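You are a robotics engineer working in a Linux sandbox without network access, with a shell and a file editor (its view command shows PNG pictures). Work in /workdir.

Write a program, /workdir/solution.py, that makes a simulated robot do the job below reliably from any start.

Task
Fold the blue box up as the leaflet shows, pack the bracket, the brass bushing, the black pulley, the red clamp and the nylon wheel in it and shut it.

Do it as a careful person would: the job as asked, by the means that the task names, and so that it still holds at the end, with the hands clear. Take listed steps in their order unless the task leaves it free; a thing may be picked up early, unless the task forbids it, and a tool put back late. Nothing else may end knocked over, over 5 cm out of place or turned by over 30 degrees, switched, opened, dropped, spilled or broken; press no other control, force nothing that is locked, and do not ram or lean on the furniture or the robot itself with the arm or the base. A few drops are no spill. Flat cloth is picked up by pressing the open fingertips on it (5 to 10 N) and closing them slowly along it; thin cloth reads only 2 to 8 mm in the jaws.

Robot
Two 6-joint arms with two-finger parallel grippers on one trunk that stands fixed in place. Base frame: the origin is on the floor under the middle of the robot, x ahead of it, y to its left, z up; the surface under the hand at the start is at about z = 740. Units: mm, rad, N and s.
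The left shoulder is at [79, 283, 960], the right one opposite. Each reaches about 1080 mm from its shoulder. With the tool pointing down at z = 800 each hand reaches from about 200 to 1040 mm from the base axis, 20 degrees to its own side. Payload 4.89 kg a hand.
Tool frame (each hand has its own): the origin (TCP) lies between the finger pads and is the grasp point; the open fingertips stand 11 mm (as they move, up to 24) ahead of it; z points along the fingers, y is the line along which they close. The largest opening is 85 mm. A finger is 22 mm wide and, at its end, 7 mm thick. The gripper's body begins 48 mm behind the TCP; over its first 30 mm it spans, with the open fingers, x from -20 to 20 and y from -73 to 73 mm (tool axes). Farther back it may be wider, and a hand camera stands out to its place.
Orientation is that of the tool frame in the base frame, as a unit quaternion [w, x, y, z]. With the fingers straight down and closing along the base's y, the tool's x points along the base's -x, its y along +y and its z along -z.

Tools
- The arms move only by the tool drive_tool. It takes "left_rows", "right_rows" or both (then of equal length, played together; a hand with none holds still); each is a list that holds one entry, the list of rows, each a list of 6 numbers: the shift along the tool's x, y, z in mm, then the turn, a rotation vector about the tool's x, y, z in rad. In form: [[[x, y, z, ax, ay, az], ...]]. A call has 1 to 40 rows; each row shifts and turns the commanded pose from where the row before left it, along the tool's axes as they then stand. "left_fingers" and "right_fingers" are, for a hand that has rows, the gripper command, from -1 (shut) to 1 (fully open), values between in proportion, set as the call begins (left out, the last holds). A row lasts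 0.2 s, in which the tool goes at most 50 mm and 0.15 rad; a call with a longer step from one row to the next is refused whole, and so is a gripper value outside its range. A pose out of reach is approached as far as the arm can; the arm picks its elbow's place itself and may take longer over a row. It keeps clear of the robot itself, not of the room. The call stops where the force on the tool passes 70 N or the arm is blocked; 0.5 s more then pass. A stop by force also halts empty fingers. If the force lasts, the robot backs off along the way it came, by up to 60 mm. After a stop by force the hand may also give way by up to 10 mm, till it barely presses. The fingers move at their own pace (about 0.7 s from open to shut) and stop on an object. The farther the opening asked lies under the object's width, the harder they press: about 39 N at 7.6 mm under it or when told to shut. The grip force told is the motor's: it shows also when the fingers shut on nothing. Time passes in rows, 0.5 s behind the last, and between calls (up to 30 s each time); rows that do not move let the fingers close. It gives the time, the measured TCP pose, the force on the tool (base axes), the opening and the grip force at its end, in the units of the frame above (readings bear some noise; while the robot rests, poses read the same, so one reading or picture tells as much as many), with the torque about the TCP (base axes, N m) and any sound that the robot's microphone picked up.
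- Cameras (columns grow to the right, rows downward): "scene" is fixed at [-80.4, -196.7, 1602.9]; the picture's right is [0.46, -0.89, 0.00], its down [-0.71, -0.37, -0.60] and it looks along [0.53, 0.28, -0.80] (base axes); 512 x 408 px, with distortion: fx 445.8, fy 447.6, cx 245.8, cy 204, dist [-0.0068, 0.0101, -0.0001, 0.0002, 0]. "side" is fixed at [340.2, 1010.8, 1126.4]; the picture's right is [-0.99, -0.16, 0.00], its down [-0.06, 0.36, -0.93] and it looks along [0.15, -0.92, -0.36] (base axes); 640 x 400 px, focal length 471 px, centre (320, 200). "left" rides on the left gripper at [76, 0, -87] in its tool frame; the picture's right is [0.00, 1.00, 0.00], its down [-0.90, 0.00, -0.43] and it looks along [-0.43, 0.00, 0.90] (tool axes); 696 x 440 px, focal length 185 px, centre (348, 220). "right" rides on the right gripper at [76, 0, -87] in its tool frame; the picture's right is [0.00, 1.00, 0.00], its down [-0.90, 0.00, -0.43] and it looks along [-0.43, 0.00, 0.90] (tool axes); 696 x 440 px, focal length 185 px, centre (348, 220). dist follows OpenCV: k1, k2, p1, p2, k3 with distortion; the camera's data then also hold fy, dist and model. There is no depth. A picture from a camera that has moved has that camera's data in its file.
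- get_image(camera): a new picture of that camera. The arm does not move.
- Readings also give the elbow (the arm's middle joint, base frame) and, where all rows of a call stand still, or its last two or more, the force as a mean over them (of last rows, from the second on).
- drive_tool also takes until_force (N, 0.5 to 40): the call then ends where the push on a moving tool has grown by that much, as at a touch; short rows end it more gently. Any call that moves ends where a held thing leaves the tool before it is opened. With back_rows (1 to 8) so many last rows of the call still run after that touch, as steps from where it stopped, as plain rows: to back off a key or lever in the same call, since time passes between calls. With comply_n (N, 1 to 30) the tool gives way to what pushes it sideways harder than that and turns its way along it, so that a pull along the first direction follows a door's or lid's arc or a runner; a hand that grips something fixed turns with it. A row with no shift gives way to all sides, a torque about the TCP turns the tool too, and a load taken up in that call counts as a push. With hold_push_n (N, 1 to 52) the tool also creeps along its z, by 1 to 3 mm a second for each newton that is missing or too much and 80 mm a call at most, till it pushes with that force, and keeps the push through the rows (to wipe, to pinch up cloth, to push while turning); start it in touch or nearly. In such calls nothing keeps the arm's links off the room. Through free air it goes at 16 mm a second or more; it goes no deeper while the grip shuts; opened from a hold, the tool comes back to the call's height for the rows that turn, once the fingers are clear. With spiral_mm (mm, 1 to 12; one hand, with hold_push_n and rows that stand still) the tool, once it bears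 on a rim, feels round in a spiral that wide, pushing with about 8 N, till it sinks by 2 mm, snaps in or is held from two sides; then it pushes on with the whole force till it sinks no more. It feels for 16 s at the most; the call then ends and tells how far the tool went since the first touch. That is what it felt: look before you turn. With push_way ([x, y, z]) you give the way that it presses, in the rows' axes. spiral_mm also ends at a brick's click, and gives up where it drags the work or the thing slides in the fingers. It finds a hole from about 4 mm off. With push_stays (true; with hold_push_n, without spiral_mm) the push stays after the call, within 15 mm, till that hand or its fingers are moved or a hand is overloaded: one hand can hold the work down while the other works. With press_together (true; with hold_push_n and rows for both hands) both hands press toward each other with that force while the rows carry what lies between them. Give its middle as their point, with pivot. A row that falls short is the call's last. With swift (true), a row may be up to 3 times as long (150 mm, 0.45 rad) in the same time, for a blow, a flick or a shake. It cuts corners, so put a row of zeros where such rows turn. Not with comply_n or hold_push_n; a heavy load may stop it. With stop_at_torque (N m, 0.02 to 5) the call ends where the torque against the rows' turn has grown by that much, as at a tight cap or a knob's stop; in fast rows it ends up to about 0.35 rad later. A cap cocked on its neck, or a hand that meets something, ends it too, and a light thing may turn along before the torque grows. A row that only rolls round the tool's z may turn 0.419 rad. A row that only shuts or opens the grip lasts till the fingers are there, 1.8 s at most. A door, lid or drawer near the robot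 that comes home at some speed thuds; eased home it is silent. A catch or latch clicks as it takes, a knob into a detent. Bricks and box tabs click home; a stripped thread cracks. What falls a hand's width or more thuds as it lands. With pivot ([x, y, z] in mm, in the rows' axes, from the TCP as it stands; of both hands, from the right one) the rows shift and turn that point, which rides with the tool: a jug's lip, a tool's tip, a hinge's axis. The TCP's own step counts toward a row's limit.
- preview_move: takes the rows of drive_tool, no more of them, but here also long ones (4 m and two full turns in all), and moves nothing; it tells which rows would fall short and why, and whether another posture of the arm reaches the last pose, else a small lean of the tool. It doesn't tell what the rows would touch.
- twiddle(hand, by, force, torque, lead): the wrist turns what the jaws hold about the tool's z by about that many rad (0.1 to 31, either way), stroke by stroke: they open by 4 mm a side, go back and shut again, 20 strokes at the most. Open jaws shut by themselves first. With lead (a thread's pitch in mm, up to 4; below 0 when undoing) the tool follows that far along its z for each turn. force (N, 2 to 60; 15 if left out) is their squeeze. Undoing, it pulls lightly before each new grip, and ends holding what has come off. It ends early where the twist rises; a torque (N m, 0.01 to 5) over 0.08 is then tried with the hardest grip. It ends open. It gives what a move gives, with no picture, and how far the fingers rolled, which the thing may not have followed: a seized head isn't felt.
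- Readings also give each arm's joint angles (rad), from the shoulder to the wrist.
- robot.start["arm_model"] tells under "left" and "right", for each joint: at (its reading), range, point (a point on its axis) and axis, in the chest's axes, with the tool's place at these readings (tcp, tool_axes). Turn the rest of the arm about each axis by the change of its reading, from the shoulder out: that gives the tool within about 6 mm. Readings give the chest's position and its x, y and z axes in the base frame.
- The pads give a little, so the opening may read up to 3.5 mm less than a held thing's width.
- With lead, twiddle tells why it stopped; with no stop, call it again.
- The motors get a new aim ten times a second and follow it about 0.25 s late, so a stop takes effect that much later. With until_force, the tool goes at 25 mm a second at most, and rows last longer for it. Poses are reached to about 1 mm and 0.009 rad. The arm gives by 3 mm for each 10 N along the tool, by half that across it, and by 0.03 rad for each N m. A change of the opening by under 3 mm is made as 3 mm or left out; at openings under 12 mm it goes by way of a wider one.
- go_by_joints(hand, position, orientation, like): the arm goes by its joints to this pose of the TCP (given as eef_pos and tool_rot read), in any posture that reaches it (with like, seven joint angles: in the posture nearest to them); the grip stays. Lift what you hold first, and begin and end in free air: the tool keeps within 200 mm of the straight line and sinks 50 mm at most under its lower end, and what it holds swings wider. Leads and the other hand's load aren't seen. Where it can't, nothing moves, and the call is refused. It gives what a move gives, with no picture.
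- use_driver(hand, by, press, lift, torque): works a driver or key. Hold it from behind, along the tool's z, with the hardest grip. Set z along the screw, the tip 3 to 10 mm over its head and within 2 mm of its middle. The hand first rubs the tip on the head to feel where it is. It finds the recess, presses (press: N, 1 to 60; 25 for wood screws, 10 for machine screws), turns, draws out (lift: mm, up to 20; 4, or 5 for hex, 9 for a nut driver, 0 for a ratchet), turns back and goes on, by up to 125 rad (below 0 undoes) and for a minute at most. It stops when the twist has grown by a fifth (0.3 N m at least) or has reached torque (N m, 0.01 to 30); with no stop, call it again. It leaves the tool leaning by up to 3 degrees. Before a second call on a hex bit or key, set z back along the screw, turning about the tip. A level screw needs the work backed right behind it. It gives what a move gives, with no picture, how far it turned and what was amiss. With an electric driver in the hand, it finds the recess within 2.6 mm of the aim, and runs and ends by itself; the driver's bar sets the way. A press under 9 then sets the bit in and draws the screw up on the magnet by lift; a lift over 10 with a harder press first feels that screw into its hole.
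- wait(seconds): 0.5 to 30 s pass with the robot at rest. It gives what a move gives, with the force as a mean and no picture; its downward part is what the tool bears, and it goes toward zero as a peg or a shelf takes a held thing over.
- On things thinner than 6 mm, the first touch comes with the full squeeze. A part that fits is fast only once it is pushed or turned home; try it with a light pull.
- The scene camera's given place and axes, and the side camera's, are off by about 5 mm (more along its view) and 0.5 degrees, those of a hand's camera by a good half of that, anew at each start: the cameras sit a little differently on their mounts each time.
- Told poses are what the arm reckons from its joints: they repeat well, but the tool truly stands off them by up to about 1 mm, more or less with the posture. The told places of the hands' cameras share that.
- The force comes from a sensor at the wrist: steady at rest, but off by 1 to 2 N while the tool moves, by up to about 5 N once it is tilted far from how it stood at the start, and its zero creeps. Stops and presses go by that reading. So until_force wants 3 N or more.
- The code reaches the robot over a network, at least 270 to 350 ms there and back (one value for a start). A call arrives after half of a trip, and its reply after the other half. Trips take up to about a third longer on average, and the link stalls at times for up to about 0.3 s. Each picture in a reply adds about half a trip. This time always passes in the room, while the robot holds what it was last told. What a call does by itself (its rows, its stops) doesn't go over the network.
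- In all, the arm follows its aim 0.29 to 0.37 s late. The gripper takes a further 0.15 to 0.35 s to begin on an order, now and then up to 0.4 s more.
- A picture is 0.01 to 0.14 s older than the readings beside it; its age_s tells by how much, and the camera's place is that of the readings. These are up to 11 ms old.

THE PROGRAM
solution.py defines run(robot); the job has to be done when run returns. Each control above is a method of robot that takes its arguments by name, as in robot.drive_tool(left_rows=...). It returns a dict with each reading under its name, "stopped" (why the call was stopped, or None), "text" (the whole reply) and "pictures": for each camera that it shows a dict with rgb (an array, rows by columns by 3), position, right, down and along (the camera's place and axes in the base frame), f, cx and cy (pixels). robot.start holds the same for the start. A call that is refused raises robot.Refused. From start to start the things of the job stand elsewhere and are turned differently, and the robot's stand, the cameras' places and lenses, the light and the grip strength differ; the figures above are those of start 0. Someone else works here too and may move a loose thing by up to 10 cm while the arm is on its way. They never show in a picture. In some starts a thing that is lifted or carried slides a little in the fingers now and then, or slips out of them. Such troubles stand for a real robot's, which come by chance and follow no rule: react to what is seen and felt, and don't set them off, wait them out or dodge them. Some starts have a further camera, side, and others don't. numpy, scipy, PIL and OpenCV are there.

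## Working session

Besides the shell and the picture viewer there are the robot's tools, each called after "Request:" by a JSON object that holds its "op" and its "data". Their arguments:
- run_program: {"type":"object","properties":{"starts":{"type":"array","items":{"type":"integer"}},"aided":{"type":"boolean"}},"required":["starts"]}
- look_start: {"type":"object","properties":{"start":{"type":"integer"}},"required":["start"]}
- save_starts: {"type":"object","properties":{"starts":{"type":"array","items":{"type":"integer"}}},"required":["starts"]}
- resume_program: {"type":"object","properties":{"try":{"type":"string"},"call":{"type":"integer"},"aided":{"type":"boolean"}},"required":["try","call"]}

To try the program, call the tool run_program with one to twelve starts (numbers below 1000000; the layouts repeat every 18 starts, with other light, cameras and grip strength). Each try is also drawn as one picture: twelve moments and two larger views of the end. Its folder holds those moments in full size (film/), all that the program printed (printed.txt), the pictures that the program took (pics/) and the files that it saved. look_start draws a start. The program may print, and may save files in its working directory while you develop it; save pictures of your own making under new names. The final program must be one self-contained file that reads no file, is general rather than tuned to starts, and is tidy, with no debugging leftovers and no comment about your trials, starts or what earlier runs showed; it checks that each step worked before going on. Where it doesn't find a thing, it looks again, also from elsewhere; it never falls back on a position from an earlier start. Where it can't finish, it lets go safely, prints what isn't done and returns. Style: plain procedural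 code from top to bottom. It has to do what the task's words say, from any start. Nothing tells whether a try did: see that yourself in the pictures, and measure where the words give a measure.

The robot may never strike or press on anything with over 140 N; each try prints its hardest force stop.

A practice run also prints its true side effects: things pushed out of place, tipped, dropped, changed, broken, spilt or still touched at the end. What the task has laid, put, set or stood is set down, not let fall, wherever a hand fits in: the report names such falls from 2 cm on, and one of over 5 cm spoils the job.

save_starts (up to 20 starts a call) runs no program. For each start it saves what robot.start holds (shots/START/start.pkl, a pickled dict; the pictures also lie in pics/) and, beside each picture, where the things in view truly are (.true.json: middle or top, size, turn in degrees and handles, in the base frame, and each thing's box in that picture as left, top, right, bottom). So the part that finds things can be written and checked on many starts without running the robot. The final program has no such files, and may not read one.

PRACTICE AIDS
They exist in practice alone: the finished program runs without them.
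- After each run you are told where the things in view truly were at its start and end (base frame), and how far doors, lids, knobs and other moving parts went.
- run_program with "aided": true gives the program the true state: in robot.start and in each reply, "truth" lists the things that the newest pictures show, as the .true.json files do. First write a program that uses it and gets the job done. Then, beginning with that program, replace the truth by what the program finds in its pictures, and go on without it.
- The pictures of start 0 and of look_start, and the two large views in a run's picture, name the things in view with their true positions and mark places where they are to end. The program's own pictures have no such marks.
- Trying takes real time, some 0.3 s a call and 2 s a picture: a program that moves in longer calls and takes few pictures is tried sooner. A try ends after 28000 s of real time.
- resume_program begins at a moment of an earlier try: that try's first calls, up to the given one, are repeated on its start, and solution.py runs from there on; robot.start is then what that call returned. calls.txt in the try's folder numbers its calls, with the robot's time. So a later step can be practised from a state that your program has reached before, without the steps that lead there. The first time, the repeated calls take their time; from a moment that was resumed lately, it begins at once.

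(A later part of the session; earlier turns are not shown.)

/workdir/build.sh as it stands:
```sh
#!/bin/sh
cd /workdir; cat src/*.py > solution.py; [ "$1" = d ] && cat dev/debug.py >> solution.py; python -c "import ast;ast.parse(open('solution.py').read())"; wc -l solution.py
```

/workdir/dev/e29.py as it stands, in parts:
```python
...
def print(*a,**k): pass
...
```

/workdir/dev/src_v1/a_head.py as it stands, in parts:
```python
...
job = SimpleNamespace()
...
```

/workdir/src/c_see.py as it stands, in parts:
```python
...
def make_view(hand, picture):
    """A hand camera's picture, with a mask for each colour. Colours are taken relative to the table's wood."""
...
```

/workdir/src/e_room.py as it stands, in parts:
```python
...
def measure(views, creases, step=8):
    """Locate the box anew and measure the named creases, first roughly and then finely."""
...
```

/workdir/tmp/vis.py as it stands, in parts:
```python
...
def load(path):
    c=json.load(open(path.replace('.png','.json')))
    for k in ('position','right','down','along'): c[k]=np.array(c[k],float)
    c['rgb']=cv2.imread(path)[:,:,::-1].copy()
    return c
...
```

```bash
cd /workdir; tail -n +38 runs/049_start1/log.txt | cut -c1-200
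```

```text
#35 1032s crease>rise L [-123.4  234.6  225.4] F [ 1.   0.2 -1.2] w 60.4   
#36 1037s crease>rise R [ 45.3 173.2  89. ] F [-0.2  0.6 -0.6] w 0.0   
#37 1039s crease>inspect>park>rise R [ 44.9 154.1 160.2] F [-0.1  0.3 -1. ] w 0.0   
#38 1043s crease>inspect>park R [-104.7 -483.4  314.6] F [ 0.5  1.  -0.1] w 0.0   
#39 1046s crease>inspect>look L [ 55.8 119.9 228.3] F [ 0.6  0.7 -0.9] w 85.2   
#40 PIC left crease>inspect>look
== inspect left back wall left wing [-31.0, 103.0] [480.8  -7.4 739.9  12. ] err [  1.8 -13.4   0. ] true rs=89 wt=87 rbe=93 iw=92 fw=89 lbe=92 ls=89 bw=32
== STEP 8 folding the right wing after call 40
#41 1050s crease>hold>park L [104.3 496.4 330.4] F [ 1.4  0.1 -0.9] w 85.2   
#42 1055s crease>hold R [-30.1 182.7  32.9] F [-0.3  0.3 -0.5] w 0.0   
#43 1057s crease>hold>descend R [-30.1 182.4  10.9] F [-0.3  0.2 -0.6] w 0.0   
#44 1059s crease>hold>press R [-30.  182.4   5.9] F [-10.1  -4.9  41. ] w 0.0   
#45 1063s crease>lift_edge>find_table L [145.1 234.7  32.1] F [ 0.2 -0.  -0.6] w 60.4   
#46 1066s crease>lift_edge>find_table>descend L [145.3 233.6   4.2] F [ 0.7  0.1 -0.7] w 60.4   
#47 1068s crease>lift_edge>find_table>press L [145.5 233.6   0. ] F [0.8 1.6 3.2] w 60.4   
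#48 1071s crease>lift_edge L [134.  233.8  20.6] F [19.6  1.1  3. ] w 60.4   
#49 1075s crease>lift_edge L [117.5 233.2  29.8] F [ 6.9 -2.   1.4] w 60.4   
#50 1078s crease L [ 70.  233.7  10.7] F [ 0.3 -0.1  3. ] w 60.8   
#52 1088s crease L [123.6 233.7  79.4] F [ 1.1 -0.  -1.1] w 60.4   
#53 1090s crease>rise L [122.9 233.7 225.2] F [ 0.7  0.3 -1. ] w 60.4   
#54 1096s crease>rise R [-30.  143.1  91.3] F [-0.1 -0.2 -1.7] w 0.0   
#55 1097s crease>inspect>park>rise R [-30.8 116.2 159.9] F [-0.2  0.4 -1.1] w 0.0   
#56 1101s crease>inspect>park R [-102.8 -482.1  315.4] F [0.5 0.2 0.2] w 0.0   
#57 1103s crease>inspect>look L [ 55.6 120.  203.1] F [ 0.6  0.3 -0.6] w 85.2   
#58 PIC left crease>inspect>look
== inspect left back wall right wing [-31.0, 99.0] [482.1  -7.6 739.9  12.1] err [  2.1 -13.6   0.1] true rs=89 wt=87 rbe=93 iw=92 fw=89 lbe=92 ls=89 bw=31 rlw=96
== STEP 9 folding the flap after call 58
#59 1108s crease>hold>park L [103.4 496.4 327.8] F [ 0.5 -0.  -0.9] w 85.2   
#60 1113s crease>hold R [ -0.4 189.8  31.1] F [-0.1  0.5 -0.3] w 0.0   
#61 1115s crease>hold>descend R [  0.2 190.2   9.1] F [-0.2  0.1 -0.4] w 0.0   
#62 1117s crease>hold>press R [  0.2 190.2   5. ] F [-10.3  -5.4  40.9] w 0.0   
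#63 1122s crease>lift_edge>find_table L [  0.7 359.   30. ] F [ 1.   0.2 -1.2] w 85.2   
#64 1124s crease>lift_edge>find_table>descend L [  0.9 358.8   4.5] F [ 0.8 -0.6 -0.6] w 85.2   
#65 1127s crease>lift_edge>find_table>press L [  0.8 359.3   0.2] F [1.6 0.2 4.4] w 85.6   
#66 1130s crease>lift_edge L [  0.8 346.1  21.4] F [-0.1 19.2  5.3] w 85.6   
#67 1134s crease>lift_edge L [  0.7 328.8  32.4] F [ 0.4  3.9 -0.4] w 85.2   
#68 1136s crease L [  0.6 293.3  29.7] F [1.3 2.8 0.9] w 85.2   
#69 1138s crease L [  0.2 335.4  80.2] F [ 0.3  0.  -0.8] w 85.2   
#70 1140s crease>rise L [ -0.5 335.2 232.9] F [ 0.7  0.1 -0.7] w 85.2   
#71 1146s crease>rise R [  0.2 162.6  90.6] F [-0.4  0.6 -1.5] w 0.0   
#72 1148s crease>inspect>park>rise R [ -0.5 143.8 159.5] F [ 0.   0.6 -0.9] w 0.0   
#73 1152s crease>inspect>park R [-104.5 -481.7  315.6] F [0.2 0.6 0. ] w 0.0   
#74 1156s crease>inspect>look L [ 56.3 120.5 204.2] F [ 0.2  0.6 -0.5] w 85.2   
#75 PIC left crease>inspect>look
== inspect left back wall flap [-31.0, 65.0] [482.1  -7.7 739.9  12.5] err [  2.1 -13.7   0.5] true rs=89 wt=87 rbe=93 iw=92 fw=89 lbe=92 ls=89 bw=31 rlw=96
== STEP 10 standing the tray on the table after call 75
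#76 1160s level_tray>park L [108.2 496.2 329.7] F [ 0.4 -0.2 -0.6] w 85.2   
#77 1164s level_tray R [ -0.5 -23.4 145. ] F [ 0.9 -0.4  1.8] w 40.0   
#78 1167s level_tray>descend R [ -0.4 -49.9 102.1] F [ 0.3 -0.2  1.9] w 40.0   
#79 1169s level_tray>pinch R [ -0.3 -50.9 100.6] F [ 0.4 -0.8  2.7] w 9.6   
#80 1173s level_tray R [  0.3 -83.3  15.4] F [0.4 0.3 0.4] w 9.6   
#81 1176s level_tray R [  0.3 -83.3  16.6] F [0.4 0.2 0.2] w 34.0   
#82 1178s level_tray>inspect>rise R [ -0.5 -83.2 130.8] F [ 0.7  0.3 -0.6] w 34.0   
#83 1180s level_tray>inspect>look R [ 55.9   0.4 203.6] F [ 0.   0.2 -0.1] w 85.2   
#84 PIC right level_tray>inspect>look
== inspect right back wall [31.0] [482.8  -7.3 739.9  12.5] err [-0.2  0.7 -0.5] true rs=89 wt=86 rbe=92 iw=93 fw=89 lbe=92 ls=89 bw=32 rlw=96
== STEP 11 packing the brass bushing after call 84
#85 1183s pack>take>look R [-54.   34.   72.1] F [0.4 0.5 0.2] w 85.2   
#86 PIC right pack>take>look
== take right brass bushing [422.5  14.    0. ]
== TROUBLE the brass bushing is not where it was
```

```bash
cd /workdir; ./build.sh; ls runs/038_start14/pics | grep png | tr '\n' ' '; grep -h "== inspect" runs/038_start14/log.txt | cut -c1-180; ls runs/049_start1/pics | grep png| tr '\n' ' '; ls runs/049_start1; cat > tmp/t12.py <<'EOF'
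import json, pickle, cv2, numpy as np, sys, time
sys.path.insert(0, '/workdir'); import solution as S
np.set_printoptions(precision=1, suppress=True)
def pic(f):
    d = json.load(open(f + '.json')); d['rgb'] = cv2.imread(f + '.png')[..., ::-1]; return d
import glob
fs = sorted(f[:-4] for f in glob.glob('runs/049_start1/pics/*_left.png'))[-3:]
for other in (-0.25, 0, 0.25, 0.5):
    S.job.__dict__.update(pickle.load(open('runs/049_start1/snap_22.pkl', 'rb'))[1])
    out = []
    for f, cr in zip(fs, ('left wing', 'right wing', 'flap')):
        v = S.make_view('left', pic(f))
        v.box_gain = np.where(v.masks['blue'], 1, np.where(v.masks['wood'], -1, other)).astype(np.float32)
        S.measure([v], ['back wall', cr])
        out += [S.job.folds['back wall'], S.job.folds[cr]]
    print(other, out, S.job.pose)
EOF
python tmp/t12.py
```

```text
1234 solution.py
000_left.png 000_right.png 000_scene.png 000_side.png 008_left.png 010_left.png 013_left.png 017_right.png 019_right.png 022_right.png 026_right.png 056_left.png 075_left.png 093_left.png 110_left.png 113_left.png 115_left.png 118_left.png 122_right.png 124_right.png 126_right.png 143_left.png 159_left.png 175_left.png 177_left.png 179_left.png 181_left.png 183_left.png 188_right.png 190_right.png 192_right.png 195_right.png 210_left.png 213_left.png 215_left.png 218_right.png 220_right.png 222_right.png 238_left.png 253_left.png 268_left.png 283_left.png 302_left.png 321_left.png 343_right.png 369_right.png 376_right.png 396_left.png 414_left.png 432_left.png 449_left.png 466_right.png 468_right.png 480_right.png 483_right.png 494_right.png 497_right.png 505_left.png 507_left.png 510_left.png 513_right.png 515_right.png 517_right.png 520_right.png 531_right.png 534_right.png 546_right.png 549_right.png 560_right.png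 563_right.png 588_right.png 590_right.png == inspect left left side [86.0] [528.6 175.7 739.4  -4.7] err [-1.4  1.7  0.3] true lbe=-11 ls=86
== inspect left right side [87.0] [528.5 176.1 739.4  -4.2] err [-1.5  1.1 -0.2] true rbe=-12 rs=87 lbe=-11 rfe=-12 ls=84
== inspect right right front ear left front ear [102.0, 100.0] [530.1 177.3 739.4  -4.6] err [-0.9  1.3  0.4] true rbe=-12 rs=87 lbe=-11 rfe=90 lfe=90 ls=87
== inspect right front wall [90.0] [532.5 179.4 739.4  -4.7] err [-0.5  1.4  0.3] true rbe=-12 rs=90 lbe=-11 rfe=90 fw=90 wt=80 iw=99 lfe=90 ls=90
== inspect right front wall left side right side [89.0, 91.0, 92.0] [532.4 179.9 739.4  -4.7] err [-0.6  0.9  0.3] true rbe=-12 rs=90 lbe=-11 rfe=90 fw=89 wt=91 iw=88 lfe=90 ls=90
== inspect left right back ear left back ear [104.0, 99.0] [532.5 179.  739.4  -4.8] err [-1.5  1.   0.2] true rbe=92 rs=90 lbe=94 rfe=90 fw=89 wt=91 iw=88 lfe=90 ls=90
== inspect left left wing [96.0] [535.8 178.5 739.4  -4.7] err [-1.2  0.5  0.3] true rbe=92 rs=90 lbe=94 llw=94 rfe=90 fw=89 wt=91 iw=88 lfe=90 ls=90
== inspect left right wing [99.0] [536.2 178.8 739.4  -4.4] err [-1.8 -0.2 -0.4] true rbe=92 rlw=95 rs=90 lbe=94 llw=94 rfe=90 fw=89 wt=91 iw=88 lfe=90 ls=90
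== inspect left flap [67.0] [536.9 178.5 739.4  -4.4] err [-1.1  0.5 -0.4] true rbe=92 rlw=95 rs=90 lf=64 lbe=94 llw=94 rfe=90 fw=89 wt=91 iw=88 lfe=90 ls=90
== inspect right back wall [41.0] [535.9 177.9 739.4  -3.1] err [-1.1  0.9 -0.1] true rbe=92 rlw=91 bw=40 rs=90 lf=64 lbe=94 llw=94 rfe=90 fw=89 wt=94 iw=85 lfe=90 ls=90
== inspect right [] [535.6 177.8 739.4  -3.2] err [-1.4 -0.2 -0.2] true rbe=92 rlw=91 bw=40 rs=90 lf=64 lbe=94 llw=94 rfe=90 fw=89 wt=94 iw=85 lfe=90 ls=90
430_left.png 433_right.png 453_right.png 472_left.png 491_left.png 509_left.png 518_right.png 520_right.png calls.txt
film
film.png
log.txt
pics
printed.txt
snap_0.pkl
snap_22.pkl
snap_40.pkl
snap_58.pkl
snap_75.pkl
snap_84.pkl
solution.py
-0.25 [-31.0, 103.0, -31.0, 99.0, -31.0, 65.0] [482.1  -7.7 739.9  12.5]
0 [-31.0, 102.0, -32.0, 97.0, -31.0, 62.0] [482.   -7.7 739.9  12.5]
0.25 [-31.0, 102.0, -32.0, 96.0, -32.0, 62.0] [482.1  -8.2 739.9  12.5]
0.5 [-31.0, 102.0, -32.0, 95.0, -32.0, 59.0] [482.2  -8.2 739.9  12.5]
```

```bash
cd /workdir; ./build.sh d
```

```text
1289 solution.py
```

Request:
{"op": "run_program", "data": {"starts": [0,4,6,9], "aided": true}}

```text
start 0: the program ran to its end; ended at 1098 s after 415 calls; force stops 0; side effects: none; picture: runs/050_start0/film.png
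truly, at the start (base frame, mm): blue box middle [477.0, 211.0, 741.0], turned -1.0 degrees; bracket middle [321.0, -49.0, 749.0], turned -91.0 degrees; blue box inside top [477.0, 213.0, 743.0], turned -1.0 degrees; brass bushing middle [260.0, 42.0, 750.0], turned 122.0 degrees; black pulley middle [518.0, -90.0, 749.0], turned -85.0 degrees; red clamp middle [452.0, -150.0, 749.0], turned 9.0 degrees; nylon wheel middle [359.0, -265.0, 750.0], turned -138.0 degrees; box leaflet middle [752.0, 205.0, 873.0], turned -107.0 degrees; blue box right back ear middle [595.0, 320.0, 741.0], turned to 0.0 degrees (shut 90.0, open 0.0); blue box right lid wing middle [588.0, 430.0, 741.0], turned to 0.0 degrees (shut 90.0, open 0.0); blue box right side middle [593.0, 209.0, 741.0], turned to 0.0 degrees (shut 90.0, open 0.0); graduated collar middle [742.0, 624.0, 783.0], turned -90.0 degrees; blue box lid middle [482.0, 429.0, 741.0], turned to 0.0 degrees (shut 90.0, open 0.0); blue box back wall middle [479.0, 323.0, 741.0], turned to -0.0 degrees (shut 90.0, open 0.0); blue box lid flap middle [484.0, 530.0, 741.0], turned to 0.0 degrees (shut 90.0, open 0.0); small handwheel middle [729.0, 686.0, 783.0], turned -90.0 degrees
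truly, at the end (base frame, mm): blue box middle [441.0, -57.0, 741.0], turned 1.0 degrees; bracket middle [438.0, -21.0, 752.0], turned -180.0 degrees; blue box inside top [441.0, -55.0, 743.0], turned 1.0 degrees; brass bushing middle [382.0, -22.0, 753.0], turned 121.0 degrees; black pulley middle [405.0, -82.0, 752.0], turned -83.0 degrees; red clamp middle [493.0, -21.0, 752.0], turned 0.0 degrees; nylon wheel middle [475.0, -82.0, 753.0], turned -136.0 degrees; green work shirt middle [535.0, -544.0, 781.0], its own corners (two of the hem, then the upper outer ends) [[399.0, -500.0, 742.0], [535.0, -526.0, 741.0], [449.0, -621.0, 743.0], [465.0, -465.0, 741.0]], the middle of its top edge [674.0, -553.0, 749.0], 13% lying open; bronze half nut middle [518.0, 628.0, 761.0], turned -90.0 degrees; black thumb nut middle [470.0, 628.0, 754.0], turned -90.0 degrees; bronze half nut middle [518.0, 688.0, 761.0], turned -90.0 degrees; black thumb nut middle [470.0, 688.0, 754.0], turned -90.0 degrees; short lead screw middle [568.0, 718.0, 763.0], turned 180.0 degrees; long lead screw middle [614.0, 718.0, 763.0], turned 180.0 degrees; graduated collar middle [742.0, 624.0, 783.0], turned -90.0 degrees; slide parts board middle [610.0, 718.0, 766.0], turned -90.0 degrees
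truly, parts that move: blue box right back ear turns from 90 (shut) to 0 (open) degrees: 0 at the start, -28.4 to 160.8 on the way, 92.1 at the end; blue box right lid wing turns from 90 (shut) to 0 (open) degrees: 0 at the start, 0 to 163.1 on the way, 96.6 at the end; blue box right side turns from 90 (shut) to 0 (open) degrees: 0 at the start, 0 to 146.9 on the way, 89.3 at the end; blue box lid turns from 90 (shut) to 0 (open) degrees: 0 at the start, -1.2 to 92.3 on the way, 92.3 at the end; blue box back wall turns from 90 (shut) to 0 (open) degrees: -0 at the start, -0 to 90.6 on the way, 87.9 at the end; blue box lid flap turns from 90 (shut) to 0 (open) degrees: 0 at the start, -1.2 to 127 on the way, 87.5 at the end; blue box inner wall turns from 90 (shut) to 0 (open) degrees: 0 at the start, 0 to 110.1 on the way, 98.5 at the end; blue box left lid wing turns from 90 (shut) to 0 (open) degrees: 0 at the start, 0 to 160.4 on the way, 95 at the end
The box is folded, packed and shut.

start 4: the program ran to its end; ended at 1163 s after 431 calls; force stops 0; side effects: none; picture: runs/050_start4/film.png
truly, at the start (base frame, mm): blue box middle [655.0, 92.0, 741.0], turned 50.0 degrees; bracket middle [892.0, -226.0, 749.0], turned 87.0 degrees; blue box inside top [653.0, 93.0, 743.0], turned 50.0 degrees; brass bushing middle [759.0, -152.0, 750.0], turned -108.0 degrees; black pulley middle [968.0, 106.0, 749.0], turned -72.0 degrees; red clamp middle [828.0, -190.0, 749.0], turned 113.0 degrees; nylon wheel middle [850.0, -56.0, 750.0], turned 55.0 degrees; blue box right back ear middle [644.0, 252.0, 741.0], turned to 0.0 degrees (shut 90.0, open 0.0); blue box right lid wing middle [554.0, 315.0, 741.0], turned to 0.0 degrees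 (shut 90.0, open 0.0); blue box back wall middle [569.0, 164.0, 741.0], turned to -0.0 degrees (shut 90.0, open 0.0); blue box lid middle [488.0, 232.0, 741.0], turned to 0.0 degrees (shut 90.0, open 0.0); blue box right side middle [729.0, 181.0, 741.0], turned to 0.0 degrees (shut 90.0, open 0.0); blue box lid flap middle [410.0, 297.0, 741.0], turned to 0.0 degrees (shut 90.0, open 0.0); blue box left lid wing middle [417.0, 153.0, 741.0], turned to 0.0 degrees (shut 90.0, open 0.0); blue box left back ear middle [495.0, 75.0, 741.0], turned to 0.0 degrees (shut 90.0, open 0.0); bronze half nut middle [453.0, 492.0, 761.0], turned -45.0 degrees
truly, at the end (base frame, mm): blue box middle [663.0, 77.0, 741.0], turned 21.0 degrees; bracket middle [649.0, 110.0, 752.0], turned 21.0 degrees; blue box inside top [663.0, 78.0, 743.0], turned 21.0 degrees; brass bushing middle [597.0, 91.0, 753.0], turned -137.0 degrees; black pulley middle [639.0, 43.0, 752.0], turned -101.0 degrees; red clamp middle [703.0, 131.0, 752.0], turned -160.0 degrees; nylon wheel middle [706.0, 67.0, 753.0], turned 56.0 degrees; bronze half nut middle [453.0, 492.0, 761.0], turned -45.0 degrees; bronze half nut middle [410.0, 535.0, 761.0], turned -45.0 degrees; black thumb nut middle [419.0, 458.0, 754.0], turned -45.0 degrees; short lead screw middle [425.0, 591.0, 763.0], turned -135.0 degrees; black thumb nut middle [376.0, 501.0, 754.0], turned -45.0 degrees; long lead screw middle [457.0, 624.0, 763.0], turned -135.0 degrees; wing lock screw middle [368.0, 577.0, 766.0], turned -45.0 degrees; slide parts board middle [454.0, 621.0, 766.0], turned -45.0 degrees; brass thumb nut middle [334.0, 543.0, 754.0], turned -45.0 degrees
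truly, parts that move: blue box right back ear turns from 90 (shut) to 0 (open) degrees: 0 at the start, -27.7 to 158.7 on the way, 92.1 at the end; blue box right lid wing turns from 90 (shut) to 0 (open) degrees: 0 at the start, 0 to 163.2 on the way, 96.6 at the end; blue box back wall turns from 90 (shut) to 0 (open) degrees: -0 at the start, -0.1 to 90.6 on the way, 87.9 at the end; blue box lid turns from 90 (shut) to 0 (open) degrees: 0 at the start, -1.1 to 92.8 on the way, 92.8 at the end; blue box right side turns from 90 (shut) to 0 (open) degrees: 0 at the start, 0 to 146.1 on the way, 90 at the end; blue box lid flap turns from 90 (shut) to 0 (open) degrees: 0 at the start, -1.3 to 125.2 on the way, 87 at the end; blue box left lid wing turns from 90 (shut) to 0 (open) degrees: 0 at the start, 0 to 157.3 on the way, 92.9 at the end; blue box left back ear turns from 90 (shut) to 0 (open) degrees: 0 at the start, -23.9 to 163.9 on the way, 93.6 at the end
While turning in the front ears: a front ear still sticks out
While locking the front wall: a pose was out of reach
While withdrawing: a pose was out of reach
The box is folded, packed and shut.

start 6: the program ran to its end; ended at 1276 s after 473 calls; force stops 0; side effects: none; picture: runs/050_start6/film.png
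truly, at the start (base frame, mm): blue box middle [592.0, 297.0, 741.0], turned -29.0 degrees; bracket middle [428.0, 19.0, 749.0], turned -138.0 degrees; blue box inside top [593.0, 299.0, 743.0], turned -29.0 degrees; brass bushing middle [506.0, 100.0, 750.0], turned 101.0 degrees; black pulley middle [530.0, -81.0, 749.0], turned -20.0 degrees; red clamp middle [652.0, -77.0, 749.0], turned 10.0 degrees; nylon wheel middle [731.0, 44.0, 750.0], turned -142.0 degrees; blue box back wall middle [646.0, 395.0, 741.0], turned to -0.0 degrees (shut 90.0, open 0.0); blue box left side middle [491.0, 354.0, 741.0], turned to 0.0 degrees (shut 90.0, open 0.0); blue box right side middle [693.0, 241.0, 741.0], turned to 0.0 degrees (shut 90.0, open 0.0); blue box left back ear middle [545.0, 451.0, 741.0], turned to 0.0 degrees (shut 90.0, open 0.0); blue box front wall middle [538.0, 200.0, 741.0], turned to -0.0 degrees (shut 90.0, open 0.0); blue box right back ear middle [747.0, 338.0, 741.0], turned to 0.0 degrees (shut 90.0, open 0.0); blue box wall top middle [524.0, 176.0, 741.0], turned to -0.0 degrees (shut 90.0, open 0.0); blue box left front ear middle [436.0, 256.0, 741.0], turned to -0.0 degrees (shut 90.0, open 0.0); blue box lid middle [698.0, 487.0, 741.0], turned to 0.0 degrees (shut 90.0, open 0.0)
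truly, at the end (base frame, mm): blue box middle [531.0, 127.0, 741.0], turned -29.0 degrees; bracket middle [549.0, 159.0, 752.0], turned 151.0 degrees; blue box inside top [532.0, 128.0, 743.0], turned -29.0 degrees; brass bushing middle [499.0, 186.0, 753.0], turned 102.0 degrees; black pulley middle [490.0, 122.0, 752.0], turned -18.0 degrees; red clamp middle [597.0, 133.0, 752.0], turned -29.0 degrees; nylon wheel middle [552.0, 88.0, 753.0], turned -140.0 degrees; green work shirt middle [685.0, -444.0, 781.0], its own corners (two of the hem, then the upper outer ends) [[549.0, -400.0, 742.0], [685.0, -426.0, 741.0], [599.0, -521.0, 743.0], [615.0, -365.0, 741.0]], the middle of its top edge [824.0, -453.0, 749.0], 13% lying open; blue box left back ear middle [515.0, 231.0, 766.0], turned to 89.4 degrees (shut 90.0, open 0.0); black thumb nut middle [620.0, 728.0, 754.0], turned -90.0 degrees; bronze half nut middle [668.0, 728.0, 761.0], turned -90.0 degrees; blue box back wall middle [573.0, 204.0, 766.0], turned to 87.5 degrees (shut 90.0, open 0.0)
truly, parts that move: blue box back wall turns from 90 (shut) to 0 (open) degrees: -0 at the start, -0.1 to 90.6 on the way, 87.5 at the end; blue box left side turns from 90 (shut) to 0 (open) degrees: 0 at the start, 0 to 145.7 on the way, 89.9 at the end; blue box right side turns from 90 (shut) to 0 (open) degrees: 0 at the start, 0 to 144.1 on the way, 89.6 at the end; blue box left back ear turns from 90 (shut) to 0 (open) degrees: 0 at the start, -26.8 to 162.6 on the way, 89.4 at the end; blue box front wall turns from 90 (shut) to 0 (open) degrees: -0 at the start, -0 to 91.7 on the way, 89.4 at the end; blue box right back ear turns from 90 (shut) to 0 (open) degrees: 0 at the start, -22.4 to 161 on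 the way, 89.4 at the end; blue box wall top turns from 90 (shut) to 0 (open) degrees: -0 at the start, -0.1 to 98.3 on the way, 90.5 at the end; blue box left front ear turns from 90 (shut) to 0 (open) degrees: -0 at the start, -26.8 to 145 on the way, 89.6 at the end
While locking the front wall: a pose was out of reach
While withdrawing: stopped in row 4 (right hand): the held thing left the tool; the commanded pose is now the measured one
While folding the left wing: the fingers did not find the table beside the card
The box is folded, packed and shut.

start 9: the program ran to its end; ended at 1102 s after 412 calls; force stops 0; side effects: none; picture: runs/050_start9/film.png
truly, at the start (base frame, mm): blue box middle [410.0, 106.0, 741.0], turned 0.0 degrees; bracket middle [498.0, -163.0, 749.0], turned 109.0 degrees; blue box inside top [410.0, 108.0, 743.0], turned 0.0 degrees; brass bushing middle [222.0, -127.0, 750.0], turned 120.0 degrees; black pulley middle [338.0, -347.0, 749.0], turned -83.0 degrees; red clamp middle [564.0, -247.0, 749.0], turned 65.0 degrees; nylon wheel middle [371.0, -175.0, 750.0], turned -57.0 degrees; box leaflet middle [735.0, 21.0, 873.0], turned -101.0 degrees; blue box right side middle [526.0, 107.0, 741.0], turned to 0.0 degrees (shut 90.0, open 0.0); blue box right back ear middle [525.0, 218.0, 741.0], turned to 0.0 degrees (shut 90.0, open 0.0); blue box right front ear middle [527.0, -5.0, 741.0], turned to -0.0 degrees (shut 90.0, open 0.0); green work shirt middle [535.0, -644.0, 781.0], its own corners (two of the hem, then the upper outer ends) [[399.0, -600.0, 742.0], [535.0, -626.0, 741.0], [449.0, -720.0, 743.0], [465.0, -565.0, 741.0]], the middle of its top edge [674.0, -653.0, 749.0], 13%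 lying open; blue box back wall middle [409.0, 218.0, 741.0], turned to -0.0 degrees (shut 90.0, open 0.0); blue box right lid wing middle [515.0, 328.0, 741.0], turned to 0.0 degrees (shut 90.0, open 0.0); blue box front wall middle [411.0, -5.0, 741.0], turned to -0.0 degrees (shut 90.0, open 0.0); blue box wall top middle [411.0, -33.0, 741.0], turned to -0.0 degrees (shut 90.0, open 0.0)
truly, at the end (base frame, mm): blue box middle [437.0, 72.0, 741.0], turned -18.0 degrees; bracket middle [450.0, 106.0, 752.0], turned 162.0 degrees; blue box inside top [438.0, 74.0, 743.0], turned -18.0 degrees; brass bushing middle [395.0, 124.0, 753.0], turned 122.0 degrees; black pulley middle [395.0, 59.0, 752.0], turned -81.0 degrees; red clamp middle [500.0, 88.0, 752.0], turned -18.0 degrees; nylon wheel middle [463.0, 37.0, 753.0], turned -56.0 degrees; bronze half nut middle [518.0, 528.0, 761.0], turned -90.0 degrees; black thumb nut middle [470.0, 528.0, 754.0], turned -90.0 degrees; bronze half nut middle [518.0, 588.0, 761.0], turned -90.0 degrees; green work shirt middle [535.0, -644.0, 781.0], its own corners (two of the hem, then the upper outer ends) [[399.0, -600.0, 742.0], [535.0, -626.0, 741.0], [449.0, -720.0, 743.0], [465.0, -565.0, 741.0]], the middle of its top edge [674.0, -653.0, 749.0], 13% lying open; black thumb nut middle [470.0, 588.0, 754.0], turned -90.0 degrees; wing lock screw middle [518.0, 648.0, 766.0], turned -90.0 degrees; short lead screw middle [568.0, 618.0, 763.0], turned 180.0 degrees; brass thumb nut middle [470.0, 648.0, 754.0], turned -90.0 degrees; long lead screw middle [614.0, 618.0, 763.0], turned 180.0 degrees
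truly, parts that move: blue box right side turns from 90 (shut) to 0 (open) degrees: 0 at the start, 0 to 145 on the way, 89.8 at the end; blue box right back ear turns from 90 (shut) to 0 (open) degrees: 0 at the start, -24.7 to 162.3 on the way, 89.4 at the end; blue box right front ear turns from 90 (shut) to 0 (open) degrees: -0 at the start, -24.7 to 156.3 on the way, 89.6 at the end; blue box back wall turns from 90 (shut) to 0 (open) degrees: -0 at the start, -0.1 to 90.6 on the way, 87.5 at the end; blue box right lid wing turns from 90 (shut) to 0 (open) degrees: 0 at the start, -0.1 to 159.5 on the way, 94.4 at the end; blue box front wall turns from 90 (shut) to 0 (open) degrees: -0 at the start, -0.1 to 90.9 on the way, 89.4 at the end; blue box wall top turns from 90 (shut) to 0 (open) degrees: -0 at the start, -0 to 98.4 on the way, 90.4 at the end; blue box lid flap turns from 90 (shut) to 0 (open) degrees: 0 at the start, -0.8 to 123.9 on the way, 86.7 at the end
The box is folded, packed and shut.
```

```bash
cd /workdir; for s in 0 4; do echo "--- $s"; grep -E "==|SHORT|stopped|thud" runs/050_start$s/log.txt | grep -v "== take" | cut -c1-190; done
```

```text
--- 0
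== survey [477.5 211.8 740.4  -1.3] err [ 0.5  0.8 -0.3] true  {'red clamp': array([ 451.5, -150. ,    8. ]), 'brass bushing': array([259.5,  42. ,   0. ]), 'black pulley': array([517.5, -90
#26 64s make_room>put_aside>set_down R [ 173.9 -328.4    4.1] F [ 0.5  0.5 -0.4] w 43.7 stopped in row 5 (right hand): the force on the tool changed by as much as was asked; the commanded po
#37 90s make_room>put_aside>set_down R [ -69.  -533.8    4.7] F [ 0.1  0.2 -0.5] w 23.2 stopped in row 5 (right hand): the force on the tool changed by as much as was asked; the commanded po
#48 111s make_room>put_aside>set_down R [  -1.7 -531.     4.7] F [ 0.2  0.1 -0.8] w 35.3 stopped in row 5 (right hand): the force on the tool changed by as much as was asked; the commanded p
#59 138s make_room>put_aside>set_down R [  61.6 -507.1    4.6] F [-0.4  0.5 -0.4] w 36.0 stopped in row 5 (right hand): the force on the tool changed by as much as was asked; the commanded p
#70 159s make_room>put_aside>set_down R [ 120.6 -453.9    5.4] F [0.1 0.8 1. ] w 26.0 stopped in row 4 (right hand): the force on the tool changed by as much as was asked; the commanded pose
== slide_box goal [424.  -48.  740.4   0. ] [439.   60.9 739.9   0. ] err [-0.  -0.1  0. ] true 
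== slide_box goal [424.  -48.  740.4   0. ] [429.2 -46.5 739.7   0.2] err [ 0.2 -0.5  0.2] true 
== STEP 0 measuring the cameras after call 101
== calibrate [429.4 -46.3 739.7   0.2] err [ 0.4 -0.3  0.2] true  {'left': array([ 0.9, -0.6,  2.1,  0. , -0.2,  0.1,  0. ]), 'right': array([ 0.1,  2.8, -0.6,  0.1, -0.3,  0.1, -0.2])}
== STEP 1 folding the left side after call 119
== inspect left left side [86.0] [433.  -46.7 739.7  -0.1] err [ 0.  -0.7 -0.1] true lbe=-11 ls=86
== STEP 2 folding the right side after call 136
== inspect left right side [87.0] [432.7 -47.1 739.7   0.4] err [ 0.7 -0.1 -0.6] true rbe=-13 rs=88 lbe=-11 rfe=-13 ls=86
== STEP 3 turning in the front ears after call 153
== inspect right right front ear left front ear [102.0, 96.0] [434.4 -46.3 739.7   0.2] err [ 0.4 -0.3  0.2] true rbe=-13 rs=88 lbe=-11 rfe=93 lfe=88 ls=87
== STEP 4 locking the front wall after call 174
== inspect right front wall [90.0] [436.4 -47.1 739.7   0. ] err [ 0.4 -0.1  0. ] true rbe=-13 rs=90 lbe=-11 rfe=90 fw=90 wt=70 iw=108 lfe=90 ls=90
== inspect right front wall left side right side [89.0, 91.0, 90.0] [436.6 -46.7 739.7   0. ] err [ 0.6 -0.7  0. ] true rbe=-13 rs=90 lbe=-11 rfe=90 fw=90 wt=70 iw=107 lfe=90 ls=90
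== STEP 5 turning in the back ears after call 213
== inspect left right back ear left back ear [93.0, 97.0] [436.3 -48.  739.7  -0.2] err [-0.7 -1.  -0.2] true rbe=93 rs=90 lbe=94 rfe=90 fw=90 wt=70 iw=106 lfe=90 ls=90
== STEP 6 raising the back wall after call 232
== inspect right back wall [0.0] [436.8 -47.9 739.7  -0.1] err [-0.2 -0.9 -0.1] true rbe=93 rs=90 lbe=94 rfe=90 fw=90 wt=70 iw=106 lfe=90 ls=90
== inspect right back wall [36.0] [436.6 -48.5 739.7  -0.2] err [-0.4 -1.5 -0.2] true bw=37 rbe=92 rs=90 lbe=94 rfe=90 fw=90 wt=75 iw=104 lfe=90 ls=90
== STEP 7 folding the left wing after call 254
== inspect left back wall left wing [-31.0, 111.0] [437.6 -49.6 739.7  -0.4] err [ -0.4 -14.6  -0.4] true bw=32 rbe=92 rs=90 lbe=94 rfe=90 fw=90 wt=77 iw=102 lfe=90 ls=89
== STEP 8 folding the right wing after call 272
== inspect left back wall right wing [-31.0, 96.0] [438.7 -51.9 739.7  -0.2] err [ -1.3 -14.9  -0.2] true bw=31 rbe=92 rlw=97 rs=89 lbe=93 rfe=90 fw=90 wt=77 iw=102 lfe=90 ls=89
== STEP 9 folding the flap after call 290
== inspect left back wall flap [-31.0, 66.0] [439.5 -52.2 739.7   0.2] err [ -0.5 -14.2   0.2] true bw=31 rbe=92 rlw=97 rs=89 lbe=93 rfe=90 fw=90 wt=77 iw=102 lfe=90 ls=89
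== STEP 10 standing the tray on the table after call 307
== inspect right back wall [31.0] [439.  -53.  739.7   0.3] err [-1.  -1.   0.3] true bw=32 rbe=92 rlw=97 rs=89 lbe=93 rfe=90 fw=90 wt=78 iw=101 lfe=90 ls=89
== STEP 11 packing the brass bushing after call 316
#325 895s pack>set_down R [-56.6  36.2   8.3] F [-0.1  0.4  0.1] w 23.2 stopped in row 9 (right hand): the force on the tool changed by as much as was asked; the commanded pose now lies on t
== STEP 12 packing the black pulley after call 329
#339 924s pack>set_down R [-35.3 -23.8   8.7] F [ 0.5 -0.5  0.9] w 43.7 stopped in row 9 (right hand): the force on the tool changed by as much as was asked; the commanded pose now lies on t
== STEP 13 packing the nylon wheel after call 343
#353 953s pack>set_down R [ 34.8 -24.6   7.7] F [ 0.3 -0.   0.6] w 34.7 stopped in row 9 (right hand): the force on the tool changed by as much as was asked; the commanded pose now lies on t
== STEP 14 packing the red clamp after call 357
#367 982s pack>set_down R [56.6 36.   7.5] F [0.5 0.4 0. ] w 26.0 stopped in row 9 (right hand): the force on the tool changed by as much as was asked; the commanded pose now lies on the row
== STEP 15 packing the bracket after call 371
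#381 1011s pack>set_down R [-0.3 35.7  8. ] F [-0.2  1.2  0. ] w 36.0 stopped in row 9 (right hand): the force on the tool changed by as much as was asked; the commanded pose now lies on the
== STEP 16 shutting the lid after call 385
== inspect right [] [439.1 -53.1 739.7   0.6] err [-0.9 -1.1  0.6] true bw=32 rbe=92 rlw=97 rs=89 lbe=93 llw=95 rfe=90 fw=90 wt=78 iw=101 lfe=90 ls=89
== lid_angle 92.0 [441.1 -60.4 739.7   0.3] err [ 0.1 -3.4 -0.7] true bw=32 rbe=92 l=92 rlw=97 rs=89 lbe=93 llw=95 rfe=90 fw=90 wt=81 iw=98 lfe=90 ls=89 lf=88
--- 4
== survey [655.   92.5 740.9  50. ] err [ 0.   0.5 -0. ] true  {'red clamp': array([ 829., -190.,  112.]), 'brass bushing': array([ 759. , -152.5,    0. ]), 'black pulley': array([970., 106.
#26 65s make_room>put_aside>set_down L [-162.4 -267.8    6.6] F [0.4 0.2 0.8] w 43.2 stopped in row 5 (left hand): the force on the tool changed by as much as was asked; the commanded pose n
#38 92s make_room>put_aside>set_down R [ -13.  -278.2    5.6] F [ 0.3 -0.1  1.1] w 35.5 stopped in row 4 (right hand): the force on the tool changed by as much as was asked; the commanded po
== slide_box goal [644.   80.  740.9  18. ] [631.2  80.3 739.5  20. ] err [-0.8  0.3  0. ] true 
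== slide_box goal [644.   80.  740.9  18. ] [643.4  80.2 739.4  18.4] err [-0.6  0.2  0.4] true 
== STEP 0 measuring the cameras after call 69
== calibrate [643.8  79.6 739.4  18.4] err [-0.2 -0.4  0.4] true  {'left': array([-1.1, -0.9,  3. , -0.1,  0.2,  0. , -0.1]), 'right': array([ 1. ,  1.9,  3.8,  0. ,  0.4, -0. , -0.7])}
== STEP 1 folding the left side after call 87
== inspect left left side [86.0] [648.7  79.9 739.4  18.3] err [-0.3 -0.1  0.3] true lbe=-10 ls=86
== STEP 2 folding the right side after call 104
== inspect left right side [87.0] [649.1  79.3 739.4  18.9] err [ 0.1  0.3 -0.1] true rbe=-13 rs=87 rfe=-13 lbe=-10 ls=86
== STEP 3 turning in the front ears after call 121
== inspect right right front ear left front ear [27.0, 105.0] [652.8  82.5 739.4  20.9] err [-0.2 -0.5 -0.1] true rbe=-13 rs=87 rfe=92 lbe=-10 ls=86 lfe=96
== survey [653.1  82.7 739.4  20.9] err [ 0.1 -0.3 -0.1] true rbe=-13 rs=87 rfe=92 lbe=-10 ls=86 lfe=96 {'red clamp': array([ 828.5, -191. ,  112. ]), 'brass bushing': array([ 758.5, -153. ,
== STEP 3 turning in the front ears after call 158
== inspect right right front ear left front ear [102.0, 105.0] [651.9  82.7 739.4  20.1] err [-0.1 -0.3  0.1] true rbe=-13 rs=87 rfe=93 lbe=-10 ls=86 lfe=96
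== STEP 4 locking the front wall after call 172
== survey [652.4  85.9 739.4  19.9] err [-0.6 -0.1 -0.1] true rbe=-13 rs=87 rfe=93 fw=51 wt=41 lbe=-10 ls=86 lfe=96 iw=8 {'red clamp': array([ 829. , -191.5,  -68. ]), 'brass bushing': array
== STEP 4 locking the front wall after call 204
== inspect right front wall [89.0] [654.4  85.3 739.4  19.8] err [-0.6 -0.7 -0.2] true rbe=-13 rs=90 rfe=90 fw=90 wt=80 lbe=-10 ls=90 lfe=90 iw=99
== inspect right front wall left side right side [88.0, 91.0, 92.0] [654.9  85.8 739.4  19.8] err [-1.1 -0.2 -0.2] true rbe=-13 rs=90 rfe=90 fw=89 wt=92 lbe=-10 ls=90 lfe=90 iw=87
== STEP 5 turning in the back ears after call 229
== inspect left right back ear left back ear [99.0, 105.0] [657.   84.6 739.4  19.7] err [-0.  -0.4 -0.3] true rbe=92 rs=90 rfe=90 fw=89 wt=92 lbe=95 ls=90 lfe=90 iw=87
== STEP 6 raising the back wall after call 248
== inspect right back wall [0.0] [657.2  83.7 739.4  19.7] err [ 0.2 -1.3 -0.3] true rbe=92 rs=90 rfe=90 fw=89 wt=92 lbe=95 ls=90 lfe=90 iw=87
== inspect right back wall [36.0] [656.3  84.2 739.4  19.9] err [-0.7 -0.8 -0.1] true rbe=92 bw=37 rs=90 rfe=90 fw=89 wt=91 lbe=94 ls=90 lfe=90 iw=88
== STEP 7 folding the left wing after call 270
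== inspect left back wall left wing [-30.0, 102.0] [656.4  83.2 739.4  19.3] err [  3.4 -13.8   0.3] true rbe=92 bw=32 rs=90 rfe=90 fw=89 wt=91 lbe=94 ls=90 lfe=90 iw=88
== STEP 8 folding the right wing after call 288
== inspect left back wall right wing [-32.0, 99.0] [659.5  81.8 739.4  19.8] err [  4.5 -13.2  -0.2] true rlw=97 rbe=92 bw=32 rs=90 rfe=90 fw=89 wt=91 lbe=94 ls=90 lfe=90 iw=88
== STEP 9 folding the flap after call 306
== inspect left back wall flap [-32.0, 63.0] [660.7  81.  739.4  20.5] err [  4.7 -13.    0.5] true rlw=97 rbe=92 bw=32 rs=90 rfe=90 fw=89 wt=91 lbe=94 ls=90 lfe=90 iw=88
== STEP 10 standing the tray on the table after call 323
== inspect right back wall [32.0] [660.3  80.8 739.4  20.7] err [-0.7 -1.2 -0.3] true rlw=97 rbe=92 bw=33 rs=90 rfe=90 fw=89 wt=90 lbe=94 ls=90 lfe=90 iw=89
== STEP 11 packing the brass bushing after call 332
#341 962s pack>set_down R [-55.3  35.8   8.3] F [-0.3 -0.3  0.6] w 22.1 stopped in row 9 (right hand): the force on the tool changed by as much as was asked; the commanded pose now lies on t
== STEP 12 packing the black pulley after call 345
#355 991s pack>set_down R [-35.3 -23.7   8.8] F [ 0.3 -0.4  0.5] w 43.7 stopped in row 9 (right hand): the force on the tool changed by as much as was asked; the commanded pose now lies on t
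== STEP 13 packing the nylon wheel after call 359
#369 1018s pack>set_down R [ 35.2 -24.4   8.2] F [ 0.2 -1.2  0.4] w 35.5 stopped in row 9 (right hand): the force on the tool changed by as much as was asked; the commanded pose now lies on 
== STEP 14 packing the red clamp after call 373
#383 1049s pack>set_down R [55.9 36.   8.9] F [ 0.1 -0.7  0.2] w 25.9 stopped in row 9 (right hand): the force on the tool changed by as much as was asked; the commanded pose now lies on the
== STEP 15 packing the bracket after call 387
#397 1079s pack>set_down R [-0.5 35.5  8.7] F [ 0.6 -0.4  0.4] w 36.0 stopped in row 9 (right hand): the force on the tool changed by as much as was asked; the commanded pose now lies on the
== STEP 16 shutting the lid after call 401
== inspect right [] [659.8  80.2 739.4  20.6] err [-1.2 -1.8 -0.4] true rlw=97 lf=64 rbe=92 bw=33 rs=90 rfe=90 fw=89 wt=90 lbe=94 ls=90 llw=93 lfe=90 iw=89
== lid_angle 92.0 [664.5  73.7 739.4  20.4] err [ 1.5 -3.3 -0.6] true rlw=97 l=93 lf=87 rbe=92 bw=33 rs=90 rfe=90 fw=89 wt=90 lbe=94 ls=90 llw=93 lfe=90 iw=89
```

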